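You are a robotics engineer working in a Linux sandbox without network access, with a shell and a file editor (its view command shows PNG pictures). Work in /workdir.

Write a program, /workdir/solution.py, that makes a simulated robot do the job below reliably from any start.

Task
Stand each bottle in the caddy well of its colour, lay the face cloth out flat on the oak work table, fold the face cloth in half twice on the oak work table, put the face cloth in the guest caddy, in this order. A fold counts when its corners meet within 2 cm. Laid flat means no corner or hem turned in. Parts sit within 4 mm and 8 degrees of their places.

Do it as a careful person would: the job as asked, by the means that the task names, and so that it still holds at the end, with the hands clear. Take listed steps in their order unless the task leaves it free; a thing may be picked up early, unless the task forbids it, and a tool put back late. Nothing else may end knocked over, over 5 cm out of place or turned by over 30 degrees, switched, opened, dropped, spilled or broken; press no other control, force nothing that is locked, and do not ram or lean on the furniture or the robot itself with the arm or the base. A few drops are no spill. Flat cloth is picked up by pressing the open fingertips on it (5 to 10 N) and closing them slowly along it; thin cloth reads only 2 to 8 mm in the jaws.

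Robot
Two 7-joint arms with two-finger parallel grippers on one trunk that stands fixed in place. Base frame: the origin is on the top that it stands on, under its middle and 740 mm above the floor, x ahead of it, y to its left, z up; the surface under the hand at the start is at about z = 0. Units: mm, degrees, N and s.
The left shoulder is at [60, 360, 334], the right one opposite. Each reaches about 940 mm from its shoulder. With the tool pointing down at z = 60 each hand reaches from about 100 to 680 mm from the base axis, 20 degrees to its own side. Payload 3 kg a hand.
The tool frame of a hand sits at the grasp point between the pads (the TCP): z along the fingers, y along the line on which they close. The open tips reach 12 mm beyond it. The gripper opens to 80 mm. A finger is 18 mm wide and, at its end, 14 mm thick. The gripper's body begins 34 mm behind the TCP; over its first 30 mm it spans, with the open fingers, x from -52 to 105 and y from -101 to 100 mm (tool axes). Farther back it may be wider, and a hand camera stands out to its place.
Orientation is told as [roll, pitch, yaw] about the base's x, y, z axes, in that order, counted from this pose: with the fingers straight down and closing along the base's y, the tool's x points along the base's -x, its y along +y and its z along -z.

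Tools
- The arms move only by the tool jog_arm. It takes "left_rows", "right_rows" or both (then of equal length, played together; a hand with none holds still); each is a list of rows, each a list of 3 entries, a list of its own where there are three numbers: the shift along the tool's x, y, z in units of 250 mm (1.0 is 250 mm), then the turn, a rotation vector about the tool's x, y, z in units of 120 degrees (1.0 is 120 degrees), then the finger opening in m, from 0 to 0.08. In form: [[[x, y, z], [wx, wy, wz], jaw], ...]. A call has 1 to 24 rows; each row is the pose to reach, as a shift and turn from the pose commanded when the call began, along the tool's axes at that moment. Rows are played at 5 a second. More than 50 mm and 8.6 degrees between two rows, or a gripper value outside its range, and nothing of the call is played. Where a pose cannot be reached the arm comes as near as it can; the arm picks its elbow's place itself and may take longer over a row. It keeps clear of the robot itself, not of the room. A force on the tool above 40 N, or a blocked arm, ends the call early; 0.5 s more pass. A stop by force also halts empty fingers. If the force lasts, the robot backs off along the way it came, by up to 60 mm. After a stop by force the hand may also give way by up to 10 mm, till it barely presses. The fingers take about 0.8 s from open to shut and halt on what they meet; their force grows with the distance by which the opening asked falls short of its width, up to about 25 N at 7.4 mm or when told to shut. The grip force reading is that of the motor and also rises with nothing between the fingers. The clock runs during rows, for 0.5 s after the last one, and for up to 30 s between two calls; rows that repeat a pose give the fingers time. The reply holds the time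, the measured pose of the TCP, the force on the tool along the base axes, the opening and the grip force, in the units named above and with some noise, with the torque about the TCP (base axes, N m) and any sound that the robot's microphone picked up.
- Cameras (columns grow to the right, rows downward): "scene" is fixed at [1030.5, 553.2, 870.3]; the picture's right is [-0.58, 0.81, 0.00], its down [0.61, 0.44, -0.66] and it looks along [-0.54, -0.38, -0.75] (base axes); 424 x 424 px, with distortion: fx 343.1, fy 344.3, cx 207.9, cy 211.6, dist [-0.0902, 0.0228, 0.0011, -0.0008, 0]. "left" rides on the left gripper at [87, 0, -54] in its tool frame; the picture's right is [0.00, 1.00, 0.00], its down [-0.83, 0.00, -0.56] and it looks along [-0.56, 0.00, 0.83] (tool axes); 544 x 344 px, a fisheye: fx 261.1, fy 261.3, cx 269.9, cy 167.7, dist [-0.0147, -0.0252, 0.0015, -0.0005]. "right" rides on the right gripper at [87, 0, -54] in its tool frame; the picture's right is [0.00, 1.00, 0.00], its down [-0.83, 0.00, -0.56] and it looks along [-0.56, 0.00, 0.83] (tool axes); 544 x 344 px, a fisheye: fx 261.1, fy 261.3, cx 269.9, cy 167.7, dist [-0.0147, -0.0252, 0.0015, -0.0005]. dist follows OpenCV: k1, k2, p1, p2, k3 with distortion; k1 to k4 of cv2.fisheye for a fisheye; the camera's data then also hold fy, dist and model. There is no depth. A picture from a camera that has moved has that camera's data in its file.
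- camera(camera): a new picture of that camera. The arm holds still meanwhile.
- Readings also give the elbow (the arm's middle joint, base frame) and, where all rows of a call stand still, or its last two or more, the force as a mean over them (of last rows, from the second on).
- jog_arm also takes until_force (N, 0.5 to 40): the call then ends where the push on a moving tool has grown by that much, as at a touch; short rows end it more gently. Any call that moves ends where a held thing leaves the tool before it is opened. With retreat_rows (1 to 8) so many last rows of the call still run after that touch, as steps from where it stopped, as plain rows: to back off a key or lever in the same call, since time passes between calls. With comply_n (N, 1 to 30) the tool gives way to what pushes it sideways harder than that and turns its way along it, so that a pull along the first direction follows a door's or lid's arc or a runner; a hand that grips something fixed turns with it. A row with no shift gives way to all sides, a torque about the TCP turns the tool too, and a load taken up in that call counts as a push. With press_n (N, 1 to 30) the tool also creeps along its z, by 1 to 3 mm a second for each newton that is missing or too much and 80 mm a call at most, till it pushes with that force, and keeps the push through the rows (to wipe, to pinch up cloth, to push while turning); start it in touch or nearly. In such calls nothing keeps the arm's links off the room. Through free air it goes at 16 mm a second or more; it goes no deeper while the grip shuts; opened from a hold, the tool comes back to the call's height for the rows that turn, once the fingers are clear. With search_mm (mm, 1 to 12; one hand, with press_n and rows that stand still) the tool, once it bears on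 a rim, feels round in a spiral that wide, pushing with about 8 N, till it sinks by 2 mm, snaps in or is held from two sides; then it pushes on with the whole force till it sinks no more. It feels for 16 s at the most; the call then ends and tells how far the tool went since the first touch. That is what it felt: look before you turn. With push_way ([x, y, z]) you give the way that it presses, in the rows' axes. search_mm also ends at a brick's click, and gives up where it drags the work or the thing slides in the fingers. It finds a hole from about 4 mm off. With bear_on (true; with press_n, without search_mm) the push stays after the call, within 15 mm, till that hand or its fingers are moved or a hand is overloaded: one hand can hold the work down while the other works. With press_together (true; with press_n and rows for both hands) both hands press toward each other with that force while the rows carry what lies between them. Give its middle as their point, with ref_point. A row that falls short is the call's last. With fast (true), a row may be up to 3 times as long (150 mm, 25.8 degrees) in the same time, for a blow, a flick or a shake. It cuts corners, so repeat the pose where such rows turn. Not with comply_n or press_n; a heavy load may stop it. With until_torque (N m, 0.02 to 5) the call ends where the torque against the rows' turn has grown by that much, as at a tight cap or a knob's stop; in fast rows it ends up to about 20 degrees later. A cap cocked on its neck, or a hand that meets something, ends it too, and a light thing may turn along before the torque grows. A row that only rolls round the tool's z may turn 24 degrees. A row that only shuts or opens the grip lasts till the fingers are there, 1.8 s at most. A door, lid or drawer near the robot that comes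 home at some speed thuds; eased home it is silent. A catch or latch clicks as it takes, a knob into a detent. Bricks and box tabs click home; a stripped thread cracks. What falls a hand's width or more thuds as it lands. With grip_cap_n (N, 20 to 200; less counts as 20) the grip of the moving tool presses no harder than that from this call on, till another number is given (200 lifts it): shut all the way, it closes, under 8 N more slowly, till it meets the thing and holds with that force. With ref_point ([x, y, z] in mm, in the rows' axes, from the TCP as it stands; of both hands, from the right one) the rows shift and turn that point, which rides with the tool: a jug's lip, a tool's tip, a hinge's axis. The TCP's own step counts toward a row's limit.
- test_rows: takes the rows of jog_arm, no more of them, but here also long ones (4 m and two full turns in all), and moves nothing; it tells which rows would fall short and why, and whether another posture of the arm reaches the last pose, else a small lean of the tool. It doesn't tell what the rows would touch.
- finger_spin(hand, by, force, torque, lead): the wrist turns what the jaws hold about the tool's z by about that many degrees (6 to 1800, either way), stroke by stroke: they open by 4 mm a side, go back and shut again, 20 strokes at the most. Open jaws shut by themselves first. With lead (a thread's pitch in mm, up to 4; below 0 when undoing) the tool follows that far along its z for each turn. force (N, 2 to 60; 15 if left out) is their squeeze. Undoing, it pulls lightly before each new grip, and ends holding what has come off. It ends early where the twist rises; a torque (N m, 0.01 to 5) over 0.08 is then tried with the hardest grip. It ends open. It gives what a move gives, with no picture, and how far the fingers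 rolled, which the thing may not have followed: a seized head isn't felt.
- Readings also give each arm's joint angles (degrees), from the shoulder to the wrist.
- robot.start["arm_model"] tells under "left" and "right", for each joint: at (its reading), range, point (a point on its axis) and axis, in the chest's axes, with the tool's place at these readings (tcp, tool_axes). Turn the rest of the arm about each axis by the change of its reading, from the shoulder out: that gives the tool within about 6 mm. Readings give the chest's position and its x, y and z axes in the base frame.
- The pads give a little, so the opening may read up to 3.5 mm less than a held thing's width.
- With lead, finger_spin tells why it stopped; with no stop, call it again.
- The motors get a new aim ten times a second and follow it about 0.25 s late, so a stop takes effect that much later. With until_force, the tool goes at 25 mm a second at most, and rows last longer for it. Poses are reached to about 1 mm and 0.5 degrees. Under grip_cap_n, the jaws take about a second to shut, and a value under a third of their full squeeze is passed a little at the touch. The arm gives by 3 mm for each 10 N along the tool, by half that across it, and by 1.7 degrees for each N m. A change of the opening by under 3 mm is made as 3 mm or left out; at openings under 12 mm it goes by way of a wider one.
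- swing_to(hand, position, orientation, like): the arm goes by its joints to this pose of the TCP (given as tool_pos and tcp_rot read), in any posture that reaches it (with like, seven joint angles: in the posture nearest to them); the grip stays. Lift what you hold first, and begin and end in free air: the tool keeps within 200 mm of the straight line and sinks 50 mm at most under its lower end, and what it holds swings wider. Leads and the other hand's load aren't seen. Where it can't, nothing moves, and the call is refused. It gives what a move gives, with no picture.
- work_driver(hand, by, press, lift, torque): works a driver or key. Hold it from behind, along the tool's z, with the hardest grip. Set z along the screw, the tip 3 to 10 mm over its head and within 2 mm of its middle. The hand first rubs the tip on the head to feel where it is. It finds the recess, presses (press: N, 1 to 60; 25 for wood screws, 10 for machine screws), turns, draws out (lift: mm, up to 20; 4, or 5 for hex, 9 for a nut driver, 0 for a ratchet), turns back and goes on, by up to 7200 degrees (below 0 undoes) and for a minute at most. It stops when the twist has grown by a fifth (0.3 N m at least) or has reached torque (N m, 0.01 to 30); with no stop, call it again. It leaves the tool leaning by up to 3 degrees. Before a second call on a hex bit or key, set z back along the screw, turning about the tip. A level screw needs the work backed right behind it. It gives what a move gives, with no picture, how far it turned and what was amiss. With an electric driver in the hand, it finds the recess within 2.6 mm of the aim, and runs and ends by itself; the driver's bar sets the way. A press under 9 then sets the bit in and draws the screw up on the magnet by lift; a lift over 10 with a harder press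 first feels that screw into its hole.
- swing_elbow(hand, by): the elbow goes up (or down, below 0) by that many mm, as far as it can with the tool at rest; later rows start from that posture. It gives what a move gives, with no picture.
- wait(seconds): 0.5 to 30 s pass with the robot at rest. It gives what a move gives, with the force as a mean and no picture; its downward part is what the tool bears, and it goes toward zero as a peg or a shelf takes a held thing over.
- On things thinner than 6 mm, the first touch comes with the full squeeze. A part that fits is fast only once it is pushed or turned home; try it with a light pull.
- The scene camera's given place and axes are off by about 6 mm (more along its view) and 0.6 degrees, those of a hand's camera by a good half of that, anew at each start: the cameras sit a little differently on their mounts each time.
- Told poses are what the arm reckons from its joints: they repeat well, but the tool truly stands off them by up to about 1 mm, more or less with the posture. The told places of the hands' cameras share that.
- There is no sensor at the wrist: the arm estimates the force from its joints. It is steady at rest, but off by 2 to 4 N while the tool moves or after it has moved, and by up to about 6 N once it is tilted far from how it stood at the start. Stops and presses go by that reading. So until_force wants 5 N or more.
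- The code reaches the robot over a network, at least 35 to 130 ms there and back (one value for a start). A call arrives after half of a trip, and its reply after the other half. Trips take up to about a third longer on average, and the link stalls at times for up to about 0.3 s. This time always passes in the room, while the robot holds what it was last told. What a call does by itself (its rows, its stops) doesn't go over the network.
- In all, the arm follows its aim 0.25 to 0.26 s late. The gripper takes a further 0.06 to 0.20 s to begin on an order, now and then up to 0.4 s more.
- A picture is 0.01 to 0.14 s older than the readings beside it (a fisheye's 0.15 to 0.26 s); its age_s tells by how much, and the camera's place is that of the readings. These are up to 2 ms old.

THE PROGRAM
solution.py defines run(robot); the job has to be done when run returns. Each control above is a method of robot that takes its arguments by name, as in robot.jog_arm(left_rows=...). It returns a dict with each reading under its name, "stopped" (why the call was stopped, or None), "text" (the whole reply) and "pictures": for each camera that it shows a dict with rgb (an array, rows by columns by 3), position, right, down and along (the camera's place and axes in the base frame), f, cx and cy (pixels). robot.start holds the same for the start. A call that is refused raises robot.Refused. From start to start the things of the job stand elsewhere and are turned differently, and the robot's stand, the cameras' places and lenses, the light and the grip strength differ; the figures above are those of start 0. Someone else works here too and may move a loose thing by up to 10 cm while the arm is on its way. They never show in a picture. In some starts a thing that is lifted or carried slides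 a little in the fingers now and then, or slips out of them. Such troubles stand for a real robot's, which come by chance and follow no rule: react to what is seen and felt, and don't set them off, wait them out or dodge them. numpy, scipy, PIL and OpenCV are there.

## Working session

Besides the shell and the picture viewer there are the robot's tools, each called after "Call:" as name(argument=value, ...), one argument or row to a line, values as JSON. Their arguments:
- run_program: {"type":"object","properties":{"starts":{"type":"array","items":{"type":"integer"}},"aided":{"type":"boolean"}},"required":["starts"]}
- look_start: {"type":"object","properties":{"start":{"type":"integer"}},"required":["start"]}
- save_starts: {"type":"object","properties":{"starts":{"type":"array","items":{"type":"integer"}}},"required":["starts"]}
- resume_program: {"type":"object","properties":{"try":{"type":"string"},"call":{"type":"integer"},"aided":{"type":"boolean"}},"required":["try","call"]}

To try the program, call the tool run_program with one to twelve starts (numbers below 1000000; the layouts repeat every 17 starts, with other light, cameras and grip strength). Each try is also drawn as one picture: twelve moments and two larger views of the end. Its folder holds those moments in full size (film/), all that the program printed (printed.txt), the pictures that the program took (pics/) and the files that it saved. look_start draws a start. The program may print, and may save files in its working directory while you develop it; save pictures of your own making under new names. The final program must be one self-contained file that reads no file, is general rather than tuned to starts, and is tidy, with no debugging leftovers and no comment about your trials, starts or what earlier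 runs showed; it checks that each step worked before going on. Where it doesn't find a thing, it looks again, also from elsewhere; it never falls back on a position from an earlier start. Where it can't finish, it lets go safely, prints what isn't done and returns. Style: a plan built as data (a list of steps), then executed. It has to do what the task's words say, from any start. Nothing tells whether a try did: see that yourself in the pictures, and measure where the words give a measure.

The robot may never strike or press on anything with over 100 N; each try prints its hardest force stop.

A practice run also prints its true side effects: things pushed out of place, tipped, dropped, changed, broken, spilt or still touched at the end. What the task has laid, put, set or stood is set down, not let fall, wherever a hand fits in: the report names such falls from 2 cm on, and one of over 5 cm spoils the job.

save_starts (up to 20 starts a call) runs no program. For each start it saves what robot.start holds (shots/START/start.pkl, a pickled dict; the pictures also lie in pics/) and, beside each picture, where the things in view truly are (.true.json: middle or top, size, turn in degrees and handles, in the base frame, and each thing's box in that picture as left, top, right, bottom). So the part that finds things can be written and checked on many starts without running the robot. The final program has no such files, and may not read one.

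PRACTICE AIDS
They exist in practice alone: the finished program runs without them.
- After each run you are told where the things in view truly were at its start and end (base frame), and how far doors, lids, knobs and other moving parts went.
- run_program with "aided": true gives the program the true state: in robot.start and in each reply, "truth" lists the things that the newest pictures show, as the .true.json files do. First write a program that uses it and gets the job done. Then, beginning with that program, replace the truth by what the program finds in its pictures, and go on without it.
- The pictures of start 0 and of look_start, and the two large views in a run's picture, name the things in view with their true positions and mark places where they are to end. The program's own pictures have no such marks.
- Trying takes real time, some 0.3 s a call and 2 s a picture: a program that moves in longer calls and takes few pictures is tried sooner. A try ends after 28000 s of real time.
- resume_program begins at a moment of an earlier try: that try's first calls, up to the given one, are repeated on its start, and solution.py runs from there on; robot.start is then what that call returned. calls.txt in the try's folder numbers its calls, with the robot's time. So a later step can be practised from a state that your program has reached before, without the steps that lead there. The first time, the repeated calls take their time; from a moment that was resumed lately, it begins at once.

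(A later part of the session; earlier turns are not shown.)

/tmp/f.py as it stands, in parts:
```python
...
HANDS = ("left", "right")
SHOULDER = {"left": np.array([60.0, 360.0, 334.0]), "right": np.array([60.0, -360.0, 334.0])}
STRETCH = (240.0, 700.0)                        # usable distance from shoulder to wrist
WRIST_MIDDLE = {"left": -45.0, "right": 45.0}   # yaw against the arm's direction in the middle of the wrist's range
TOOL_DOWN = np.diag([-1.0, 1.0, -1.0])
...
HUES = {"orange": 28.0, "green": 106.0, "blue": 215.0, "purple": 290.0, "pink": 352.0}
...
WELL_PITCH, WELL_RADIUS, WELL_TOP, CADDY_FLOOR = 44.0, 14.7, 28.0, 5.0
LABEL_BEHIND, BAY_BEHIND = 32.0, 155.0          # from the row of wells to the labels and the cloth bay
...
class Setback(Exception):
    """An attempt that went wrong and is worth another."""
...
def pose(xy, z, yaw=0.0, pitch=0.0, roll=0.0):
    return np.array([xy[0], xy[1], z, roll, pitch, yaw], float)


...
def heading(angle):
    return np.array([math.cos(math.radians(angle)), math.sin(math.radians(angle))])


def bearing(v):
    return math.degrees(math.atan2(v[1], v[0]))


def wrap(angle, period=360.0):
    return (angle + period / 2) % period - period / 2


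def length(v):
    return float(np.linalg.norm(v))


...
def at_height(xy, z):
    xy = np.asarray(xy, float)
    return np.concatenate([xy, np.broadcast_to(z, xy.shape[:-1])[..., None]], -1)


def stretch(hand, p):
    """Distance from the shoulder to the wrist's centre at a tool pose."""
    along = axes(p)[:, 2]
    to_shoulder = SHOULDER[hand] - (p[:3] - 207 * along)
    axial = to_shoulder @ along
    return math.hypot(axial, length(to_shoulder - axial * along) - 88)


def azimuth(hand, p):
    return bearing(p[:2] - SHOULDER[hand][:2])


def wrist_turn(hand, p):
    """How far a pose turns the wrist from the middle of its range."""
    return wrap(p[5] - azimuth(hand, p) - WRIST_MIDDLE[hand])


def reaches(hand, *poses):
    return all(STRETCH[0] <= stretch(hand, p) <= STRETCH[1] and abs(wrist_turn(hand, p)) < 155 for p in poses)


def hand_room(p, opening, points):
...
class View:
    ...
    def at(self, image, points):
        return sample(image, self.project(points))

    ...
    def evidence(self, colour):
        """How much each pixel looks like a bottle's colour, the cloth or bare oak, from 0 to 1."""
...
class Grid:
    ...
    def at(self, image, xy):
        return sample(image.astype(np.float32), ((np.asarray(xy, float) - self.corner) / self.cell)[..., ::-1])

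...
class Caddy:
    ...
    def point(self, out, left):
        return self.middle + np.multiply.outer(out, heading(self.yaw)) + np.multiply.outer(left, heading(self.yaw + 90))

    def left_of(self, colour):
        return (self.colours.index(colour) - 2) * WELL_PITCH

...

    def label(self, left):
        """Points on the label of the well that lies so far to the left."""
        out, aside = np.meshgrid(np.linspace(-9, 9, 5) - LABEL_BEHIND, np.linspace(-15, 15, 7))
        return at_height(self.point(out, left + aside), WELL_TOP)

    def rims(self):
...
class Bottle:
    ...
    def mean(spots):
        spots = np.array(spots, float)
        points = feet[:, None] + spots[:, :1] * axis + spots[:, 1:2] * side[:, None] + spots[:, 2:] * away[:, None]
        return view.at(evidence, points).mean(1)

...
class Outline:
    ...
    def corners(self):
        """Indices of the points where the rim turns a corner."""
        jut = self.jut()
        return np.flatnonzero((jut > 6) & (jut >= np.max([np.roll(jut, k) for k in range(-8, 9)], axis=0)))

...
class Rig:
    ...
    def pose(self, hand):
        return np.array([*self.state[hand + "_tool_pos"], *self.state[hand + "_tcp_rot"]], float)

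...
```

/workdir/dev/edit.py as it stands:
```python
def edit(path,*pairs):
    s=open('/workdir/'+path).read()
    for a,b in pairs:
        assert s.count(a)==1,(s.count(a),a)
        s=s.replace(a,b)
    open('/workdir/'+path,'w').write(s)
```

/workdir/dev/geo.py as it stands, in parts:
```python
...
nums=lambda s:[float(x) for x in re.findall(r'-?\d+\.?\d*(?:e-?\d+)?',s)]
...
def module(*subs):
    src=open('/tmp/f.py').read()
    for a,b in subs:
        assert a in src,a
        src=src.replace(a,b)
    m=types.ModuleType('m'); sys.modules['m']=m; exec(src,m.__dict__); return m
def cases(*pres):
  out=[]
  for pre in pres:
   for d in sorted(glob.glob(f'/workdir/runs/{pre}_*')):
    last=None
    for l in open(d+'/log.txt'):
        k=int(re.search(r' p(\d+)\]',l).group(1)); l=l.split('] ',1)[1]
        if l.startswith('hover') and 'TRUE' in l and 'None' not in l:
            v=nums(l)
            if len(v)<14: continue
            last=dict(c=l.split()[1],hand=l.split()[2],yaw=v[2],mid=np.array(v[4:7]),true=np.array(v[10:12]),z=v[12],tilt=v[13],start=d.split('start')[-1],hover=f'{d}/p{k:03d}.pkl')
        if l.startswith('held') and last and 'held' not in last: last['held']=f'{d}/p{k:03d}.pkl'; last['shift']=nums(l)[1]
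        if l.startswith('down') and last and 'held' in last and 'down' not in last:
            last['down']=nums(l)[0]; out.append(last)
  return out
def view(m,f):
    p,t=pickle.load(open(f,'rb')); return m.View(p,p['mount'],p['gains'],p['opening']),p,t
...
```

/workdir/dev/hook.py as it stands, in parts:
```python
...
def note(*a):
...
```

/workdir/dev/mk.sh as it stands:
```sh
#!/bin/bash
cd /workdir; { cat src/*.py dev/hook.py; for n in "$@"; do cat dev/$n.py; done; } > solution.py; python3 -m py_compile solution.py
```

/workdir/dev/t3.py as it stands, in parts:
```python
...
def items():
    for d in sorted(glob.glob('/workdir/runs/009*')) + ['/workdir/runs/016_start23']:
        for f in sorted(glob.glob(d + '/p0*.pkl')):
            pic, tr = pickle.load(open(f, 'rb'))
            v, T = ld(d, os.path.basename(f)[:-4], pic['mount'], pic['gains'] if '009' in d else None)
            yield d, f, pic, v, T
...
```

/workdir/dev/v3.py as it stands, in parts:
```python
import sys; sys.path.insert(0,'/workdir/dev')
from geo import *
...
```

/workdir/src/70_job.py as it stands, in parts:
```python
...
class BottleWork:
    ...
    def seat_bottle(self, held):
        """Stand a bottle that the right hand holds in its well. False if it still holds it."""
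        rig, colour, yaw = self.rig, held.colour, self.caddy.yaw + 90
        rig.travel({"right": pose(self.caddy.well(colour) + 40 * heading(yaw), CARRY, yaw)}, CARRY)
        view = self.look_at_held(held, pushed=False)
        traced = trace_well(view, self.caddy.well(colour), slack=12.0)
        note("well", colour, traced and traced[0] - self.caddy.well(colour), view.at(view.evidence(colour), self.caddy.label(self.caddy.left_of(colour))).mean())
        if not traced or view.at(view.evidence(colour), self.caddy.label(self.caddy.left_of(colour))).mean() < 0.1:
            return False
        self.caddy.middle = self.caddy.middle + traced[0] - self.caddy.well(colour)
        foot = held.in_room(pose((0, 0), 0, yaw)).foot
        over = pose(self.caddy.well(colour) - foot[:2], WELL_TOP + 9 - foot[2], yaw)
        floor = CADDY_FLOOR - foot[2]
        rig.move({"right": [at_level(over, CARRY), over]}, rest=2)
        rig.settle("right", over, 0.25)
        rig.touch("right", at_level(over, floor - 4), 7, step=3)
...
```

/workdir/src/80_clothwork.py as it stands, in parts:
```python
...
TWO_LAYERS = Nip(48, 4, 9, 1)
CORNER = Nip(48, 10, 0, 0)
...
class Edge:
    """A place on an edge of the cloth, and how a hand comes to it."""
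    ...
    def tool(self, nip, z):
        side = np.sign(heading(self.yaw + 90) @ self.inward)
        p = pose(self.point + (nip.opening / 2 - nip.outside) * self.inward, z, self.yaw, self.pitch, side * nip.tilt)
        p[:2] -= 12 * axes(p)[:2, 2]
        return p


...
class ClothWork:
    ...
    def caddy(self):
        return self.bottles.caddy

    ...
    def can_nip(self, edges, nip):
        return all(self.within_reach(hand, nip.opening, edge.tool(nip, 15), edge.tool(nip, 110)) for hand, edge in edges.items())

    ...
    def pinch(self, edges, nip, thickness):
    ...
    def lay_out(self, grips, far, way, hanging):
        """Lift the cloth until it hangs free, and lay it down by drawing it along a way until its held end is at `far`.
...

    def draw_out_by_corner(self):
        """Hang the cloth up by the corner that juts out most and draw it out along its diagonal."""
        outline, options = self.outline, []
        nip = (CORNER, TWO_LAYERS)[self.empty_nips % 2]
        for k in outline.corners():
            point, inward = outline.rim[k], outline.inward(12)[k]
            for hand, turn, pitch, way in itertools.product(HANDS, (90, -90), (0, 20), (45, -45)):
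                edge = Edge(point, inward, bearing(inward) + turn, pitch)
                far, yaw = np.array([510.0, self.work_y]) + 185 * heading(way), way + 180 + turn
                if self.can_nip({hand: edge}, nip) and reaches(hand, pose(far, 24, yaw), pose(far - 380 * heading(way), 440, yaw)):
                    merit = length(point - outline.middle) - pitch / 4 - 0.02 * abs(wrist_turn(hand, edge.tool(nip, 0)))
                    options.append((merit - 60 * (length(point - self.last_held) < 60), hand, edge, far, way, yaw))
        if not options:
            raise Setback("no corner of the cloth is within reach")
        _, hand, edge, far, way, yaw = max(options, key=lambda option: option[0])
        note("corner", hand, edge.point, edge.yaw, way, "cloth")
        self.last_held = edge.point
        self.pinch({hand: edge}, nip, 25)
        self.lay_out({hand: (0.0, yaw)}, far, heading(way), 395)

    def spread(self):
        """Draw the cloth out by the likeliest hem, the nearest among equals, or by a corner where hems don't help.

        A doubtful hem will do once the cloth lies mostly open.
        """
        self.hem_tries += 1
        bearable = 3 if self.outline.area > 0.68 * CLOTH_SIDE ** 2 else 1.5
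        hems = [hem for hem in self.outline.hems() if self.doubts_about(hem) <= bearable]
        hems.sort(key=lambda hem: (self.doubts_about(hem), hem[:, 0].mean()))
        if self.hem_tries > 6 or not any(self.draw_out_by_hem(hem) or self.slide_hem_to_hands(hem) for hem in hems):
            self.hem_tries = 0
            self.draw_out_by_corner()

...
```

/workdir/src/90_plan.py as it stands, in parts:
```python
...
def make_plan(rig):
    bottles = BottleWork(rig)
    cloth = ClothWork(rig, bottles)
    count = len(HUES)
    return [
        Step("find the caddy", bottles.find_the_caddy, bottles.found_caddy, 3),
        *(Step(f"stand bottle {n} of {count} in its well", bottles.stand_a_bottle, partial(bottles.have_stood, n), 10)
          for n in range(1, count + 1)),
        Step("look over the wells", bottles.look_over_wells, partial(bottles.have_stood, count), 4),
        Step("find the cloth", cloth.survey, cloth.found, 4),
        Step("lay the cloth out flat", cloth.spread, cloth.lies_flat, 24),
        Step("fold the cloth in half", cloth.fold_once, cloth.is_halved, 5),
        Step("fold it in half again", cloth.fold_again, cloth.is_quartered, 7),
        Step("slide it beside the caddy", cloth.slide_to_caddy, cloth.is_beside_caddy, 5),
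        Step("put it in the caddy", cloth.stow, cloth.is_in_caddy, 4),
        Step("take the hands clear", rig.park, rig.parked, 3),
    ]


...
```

View /tmp/v.png

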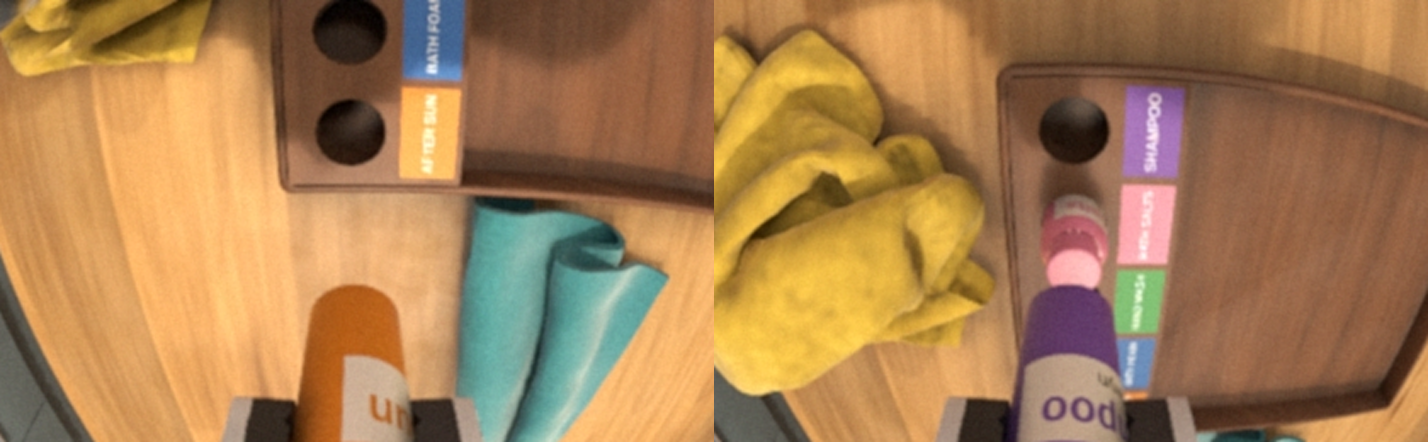

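```bash
cd /workdir; grep "\] well.*None" runs/0{37,38,39,40}_*/log.txt | cut -c1-130; sed -n '75,100p' src/30_caddy.py; cat src/20_view.py
```

```text
runs/037_start302/log.txt:[337s w657 c169 p52] well orange None TRUE [439.0, -307.0] 102.0 tilt 0
runs/037_start302/log.txt:[365s w719 c186 p56] well green None TRUE [440.0, -394.0] 106.0 tilt 0
runs/037_start302/log.txt:[438s w913 c221 p62] well green None TRUE [439.0, -394.0] 99.0 tilt 0
runs/037_start302/log.txt:[514s w1140 c259 p68] well green None TRUE [440.0, -394.0] 97.0 tilt 0
    misfit = [[np.median(np.abs(wrap(view.at(view.hue, caddy.label(left)) - hue))) for hue in HUES.values()] for left in lefts]
    caddy.colours = [list(HUES)[k] for k in linear_sum_assignment(np.array(misfit))[1]]
    return caddy


def centre_on_labels(view, caddy):
    """Shift and turn a rough estimate until the labels' borders fit."""
    border = [(s * 12.3, a, s, 0) for s in (-1, 1) for a in np.linspace(-16, 16, 5)]
    border += [(a, s * 20.3, 0, s) for s in (-1, 1) for a in np.linspace(-8, 8, 3)]
    border = np.array([(o - LABEL_BEHIND, l + k * WELL_PITCH, no, nl) for k in range(-2, 3) for o, l, no, nl in border])
    for span, turn in ((14.0, 5.0), (2.0, 1.0)):
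        steps = np.linspace(-span, span, 15)
        shifts = np.stack(np.meshgrid(steps, steps), -1).reshape(-1, 1, 2)
        best = (-1.0, caddy)
        for yaw in caddy.yaw + np.linspace(-turn, turn, 9):
            trial = Caddy(caddy.middle, yaw, caddy.colours)
            inner, outer = (view.at(view.log, at_height(trial.point(*(border[:, :2] + d * border[:, 2:]).T) + shifts, WELL_TOP))
                            for d in (-2.0, 1.5))
            score = np.minimum(np.linalg.norm(inner - outer, axis=2), 0.9).mean(1)
            if score.max() > best[0]:
                best = (score.max(), Caddy(caddy.middle + shifts[score.argmax(), 0], yaw, caddy.colours))
        caddy = best[1]
    return caddy


def trace_well(view, guess, slack=5.0):


# ---------------------------------------------------------------- pictures

def sample(image, pixels):
    """Interpolated values of an image at an array of pixel positions."""
    flat = pixels.reshape(-1, 2).astype(np.float32)
    rows = np.pad(flat, ((0, -len(flat) % 1024), (0, 0))).reshape(-1, 1024, 2)
    values = cv2.remap(image, rows[..., 0], rows[..., 1], cv2.INTER_LINEAR)
    return values.reshape(-1, *image.shape[2:])[:len(flat)].reshape(*pixels.shape[:-1], *image.shape[2:])


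def ramp(values, low, high):
    return np.clip((values - low) / (high - low), 0.0, 1.0)


def oak_gains(rgb):
    """Channel gains that take a camera's colour cast out, from the oak in a picture."""
    hue, saturation, value = cv2.split(cv2.cvtColor(cv2.blur(rgb, (5, 5)).astype(np.float32), cv2.COLOR_RGB2HSV))
    oak = (hue > 18) & (hue < 45) & (saturation > 0.35) & (value > 70) & (value < 245)
    if oak.sum() < 500:
        return np.ones(3)
    colours = rgb[oak] + 1.0
    return (OAK / np.median(colours / colours[:, :1], axis=0)) ** 0.8


class View:
    """A hand camera's picture. `mount` corrects the camera's told place: a shift and a turn in its own axes."""

    def __init__(self, picture, mount, gains, opening):
        self.picture = picture
        self.focal = np.array([picture["f"], picture["fy"]], float)
        self.middle = np.array([picture["cx"], picture["cy"]], float)
        self.lens = np.array(picture["dist"], float)
        self.remount(mount)
        self.rgb = cv2.GaussianBlur(picture["rgb"].astype(np.float32), (0, 0), 0.7)
        self.log = np.log(self.rgb + 8)
        balanced = self.rgb * np.asarray(gains, np.float32)
        self.hue, self.saturation, self.value = cv2.split(cv2.cvtColor(balanced, cv2.COLOR_RGB2HSV))
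        self.glare = ramp(self.rgb.max(2), 225, 250)
        self.clear = self._clear_of_hand(opening)

    def remount(self, mount):
        told = Rotation.from_matrix([self.picture[k] for k in ("right", "down", "along")]).as_matrix()
        self.origin = np.array(self.picture["position"], float) + told.T @ mount[:3]
        self.frame = Rotation.from_rotvec(mount[3:], degrees=True).as_matrix() @ told

    def _clear_of_hand(self, opening):
        """1 inside the lens's circle where neither the fingers nor the gripper's body show."""
        v, u = np.indices(self.hue.shape)
        u, v = (u - self.middle[0]) / self.focal[0], (v - self.middle[1]) / self.focal[1]
        aside = np.abs(u) - opening / 215
        fingers = (v > 0.24) & (aside > -0.05) & (aside < 0.17 + 1.2 * (v - 0.24))
        return ((np.hypot(u, v) < 1.0) & (v < 0.53 - 0.17 * u * u) & ~fingers).astype(np.float32)

    def _bend(self, angle):
        a2 = np.minimum(angle, 1.35) ** 2
        return 1 + a2 * (self.lens[0] + a2 * (self.lens[1] + a2 * (self.lens[2] + a2 * self.lens[3])))

    def project(self, points):
        local = (np.asarray(points, float) - self.origin) @ self.frame.T
        aside = np.hypot(local[..., 0], local[..., 1]) + 1e-9
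        angle = np.arctan2(aside, local[..., 2])
        return local[..., :2] * (angle * self._bend(angle) / aside)[..., None] * self.focal + self.middle

    def rays(self, pixels):
        flat = (np.asarray(pixels, float) - self.middle) / self.focal
        bent = np.hypot(flat[..., 0], flat[..., 1]) + 1e-9
        angle = bent
        for _ in range(6):
            angle = bent / self._bend(angle)
        return np.concatenate([flat * (np.sin(angle) / bent)[..., None], np.cos(angle)[..., None]], -1) @ self.frame

    def on_level(self, pixels, z):
        rays = self.rays(pixels)
        return self.origin[:2] + rays[..., :2] * ((z - self.origin[2]) / np.minimum(rays[..., 2:], -1e-3))

    def at(self, image, points):
        return sample(image, self.project(points))

    def tinted(self, hue, spread, saturation):
        near = ramp(np.abs(wrap(self.hue - hue)), spread + 5, spread - 5)
        vivid = self.saturation / (saturation * (1 - 0.4 * self.glare))
        return near * ramp(vivid, 0.6, 1.2) * ramp(self.value, 15, 30) * self.clear

    def evidence(self, colour):
        """How much each pixel looks like a bottle's colour, the cloth or bare oak, from 0 to 1."""
        if colour == "cloth":
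            return self.tinted(CLOTH_HUE, 27, 0.17)
        if colour == "oak":
            return self.tinted(34 + 10 * self.glare, 20 + 10 * self.glare, 0.27)
        if colour == "orange":
            warmth = self.log[..., 0] - self.log[..., 2]
            brown = (np.abs(wrap(self.hue - 30)) < 18) & (self.saturation > 0.3) & (self.clear > 0)
            oak = np.percentile(warmth[brown], 60) if brown.any() else 0.8
            return ramp(warmth - oak, 0.2, 0.55) * self.tinted(24 + 8 * self.glare, 16 + 8 * self.glare, 0.4)
        spread, saturation = {"green": (38, 0.28), "blue": (18, 0.33), "purple": (35, 0.22), "pink": (17, 0.22)}[colour]
        return self.tinted(HUES[colour], spread, saturation)


class Grid:
    """A raster on the table: rows run along x, columns along y."""

    def __init__(self, area, cell):
        self.corner, self.cell = np.array([area[0], area[2]], float), cell
        xs, ys = np.arange(area[0], area[1], cell), np.arange(area[2], area[3], cell)
        self.xy = np.stack(np.meshgrid(xs, ys, indexing="ij"), -1)

    def place(self, pixels):
        return self.corner + np.asarray(pixels, float)[..., ::-1] * self.cell

    def at(self, image, xy):
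        return sample(image.astype(np.float32), ((np.asarray(xy, float) - self.corner) / self.cell)[..., ::-1])

    def peak(self, score):
        return self.xy[np.unravel_index(np.argmax(score), score.shape)], float(score.max())


def steepest(profiles):
    """Sub-sample index and size of the largest value in each row."""
    best = np.clip(profiles.argmax(1), 1, profiles.shape[1] - 2)
    before, peak, after = (profiles[np.arange(len(best)), best + k] for k in (-1, 0, 1))
    return best + np.clip(0.5 * (before - after) / np.minimum(before - 2 * peak + after, -1e-9), -1, 1), peak
```

```bash
cd /workdir; python3 - <<'E'
import sys; sys.path.insert(0,'dev')
from edit import edit
edit('src/30_caddy.py',
('''    def label(self, left):
        """Points on the label of the well that lies so far to the left."""
        out, aside = np.meshgrid(np.linspace(-9, 9, 5) - LABEL_BEHIND, np.linspace(-15, 15, 7))
        return at_height(self.point(out, left + aside), WELL_TOP)
''','''    def label_misfits(self, view, left):
        """How far the hue of the label that lies so far to the left is from each colour's."""
        out, aside = np.meshgrid(np.linspace(-9, 9, 5) - LABEL_BEHIND, np.linspace(-15, 15, 7))
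        hues = view.at(view.hue, at_height(self.point(out, left + aside), WELL_TOP))
        return {colour: np.median(np.abs(wrap(hues - hue))) for colour, hue in HUES.items()}

    def shows_label(self, view, colour):
        misfits = self.label_misfits(view, self.left_of(colour))
        note("label", colour, round(misfits[colour]), min(misfits, key=misfits.get))
        return misfits[colour] < 35
'''),
('''    misfit = [[np.median(np.abs(wrap(view.at(view.hue, caddy.label(left)) - hue))) for hue in HUES.values()] for left in lefts]
    caddy.colours = [list(HUES)[k] for k in linear_sum_assignment(np.array(misfit))[1]]
''','''    misfits = [list(caddy.label_misfits(view, left).values()) for left in lefts]
    caddy.colours = [list(HUES)[k] for k in linear_sum_assignment(misfits)[1]]
'''))
edit('src/70_job.py',
(''', view.at(view.evidence(colour), self.caddy.label(self.caddy.left_of(colour))).mean())
        if not traced or view.at(view.evidence(colour), self.caddy.label(self.caddy.left_of(colour))).mean() < 0.1:''',''')
        if not (traced and self.caddy.shows_label(view, colour)):'''))
edit('src/10_head.py',
('''def reaches(hand, *poses):
    return all(STRETCH[0] <= stretch(hand, p) <= STRETCH[1] and abs(wrist_turn(hand, p)) < 155 for p in poses)
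''','''def reaches(hand, *poses):
    return all(STRETCH[0] <= stretch(hand, p) <= STRETCH[1] and abs(wrist_turn(hand, p)) < 155
               and -np.sign(SHOULDER[hand][1]) * azimuth(hand, p) < ACROSS_TRUNK for p in poses)
'''),
('''WRIST_MIDDLE =''','''ACROSS_TRUNK = 73.0                             # how far an arm may swing toward the other side
WRIST_MIDDLE ='''))
s=open('src/80_clothwork.py').read()
a=s.index('    def draw_out_by_corner(self):'); b=s.index('    def spread(self):')
s=s[:a]+'''    def draw_out_by_corner(self):
        """Hang the cloth up at or near the corner that juts out most, and draw it out along its diagonal."""
        outline, options = self.outline, []
        nip = (CORNER, TWO_LAYERS)[self.empty_nips % 2]
        for k, inset, hand, turn, pitch in itertools.product(outline.corners(), (0, 35, 70), HANDS, (90, -90), (0, 20)):
            inward = outline.inward(12)[k]
            edge = Edge(outline.rim[k] + inset * inward, inward, bearing(inward) + turn, pitch)
            merit = length(edge.point - outline.middle) - inset - pitch / 4 - 0.02 * abs(wrist_turn(hand, edge.tool(nip, 0)))
            options += [(merit - 60 * (length(edge.point - self.last_held) < 60), hand, edge, turn, way) for way in (45, -45)]
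        for _, hand, edge, turn, way in sorted(options, key=lambda option: -option[0]):
            far, yaw = np.array([510.0, self.work_y]) + 185 * heading(way), way + 180 + turn
            if reaches(hand, pose(far, 24, yaw), pose(far - 380 * heading(way), 440, yaw)) and self.can_nip({hand: edge}, nip):
                note("corner", hand, edge.point, edge.yaw, way, "cloth")
                self.last_held = edge.point
                self.pinch({hand: edge}, nip, 25)
                return self.lay_out({hand: (0.0, yaw)}, far, heading(way), 395)
        raise Setback("no corner of the cloth is within reach")

'''+s[b:]
open('src/80_clothwork.py','w').write(s)
edit('src/90_plan.py',('partial(bottles.have_stood, n), 10)','partial(bottles.have_stood, n), 24)'))
E
python3 dev/final.py /tmp/f.py; cat > dev/lab.py <<'E'
import sys; sys.path.insert(0,'/workdir/dev')
from geo import *
m=module(); R={}
for d in sorted(glob.glob('/workdir/runs/03[789]_*')+glob.glob('/workdir/runs/040_*')):
    cad=None
    for l in open(d+'/log.txt'):
        mm=re.search(r' p(\d+)\]',l)
        if not mm: continue
        k=int(mm.group(1)); t=l.split('] ',1)[1]
        if t.startswith('calib'):
            v=nums(t.replace('float64','').split('Caddy')[1]); cad=m.Caddy(np.array(v[:2]),v[2],re.findall(r"'(\w+)'",t))
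        if t.startswith('well') and 'None' not in t:
            c=t.split()[1]; v,p,_=view(m,f'{d}/p{k:03d}.pkl'); mis=cad.label_misfits(v,cad.left_of(c))
            R.setdefault(c,[]).append((mis[c],min(x for kk,x in mis.items() if kk!=c)))
for c,v in R.items(): v=np.array(v); print(c,len(v),np.sort(v[:,0])[-4:],np.sort(v[:,1])[:4])
E
python3 dev/lab.py
```

```text
pink 50 [7.35 7.42 9.06 9.21] [26.79 28.14 28.69 29.09]
blue 48 [4.73 4.81 4.91 6.23] [73.32 75.36 75.45 75.97]
purple 48 [10.64 10.9  13.3  14.64] [54.17 54.99 57.24 58.05]
green 46 [10.41 11.14 12.32 14.54] [80.01 80.67 81.03 81.3 ]
orange 51 [6.19 7.78 8.1  8.16] [35.76 36.06 36.11 36.12]
```

```bash
cd /workdir; sed -i 's/return misfits\[colour\] < 35/return misfits[colour] < 22/' src/30_caddy.py; dev/mk.sh none
```

```text
(no output)
```

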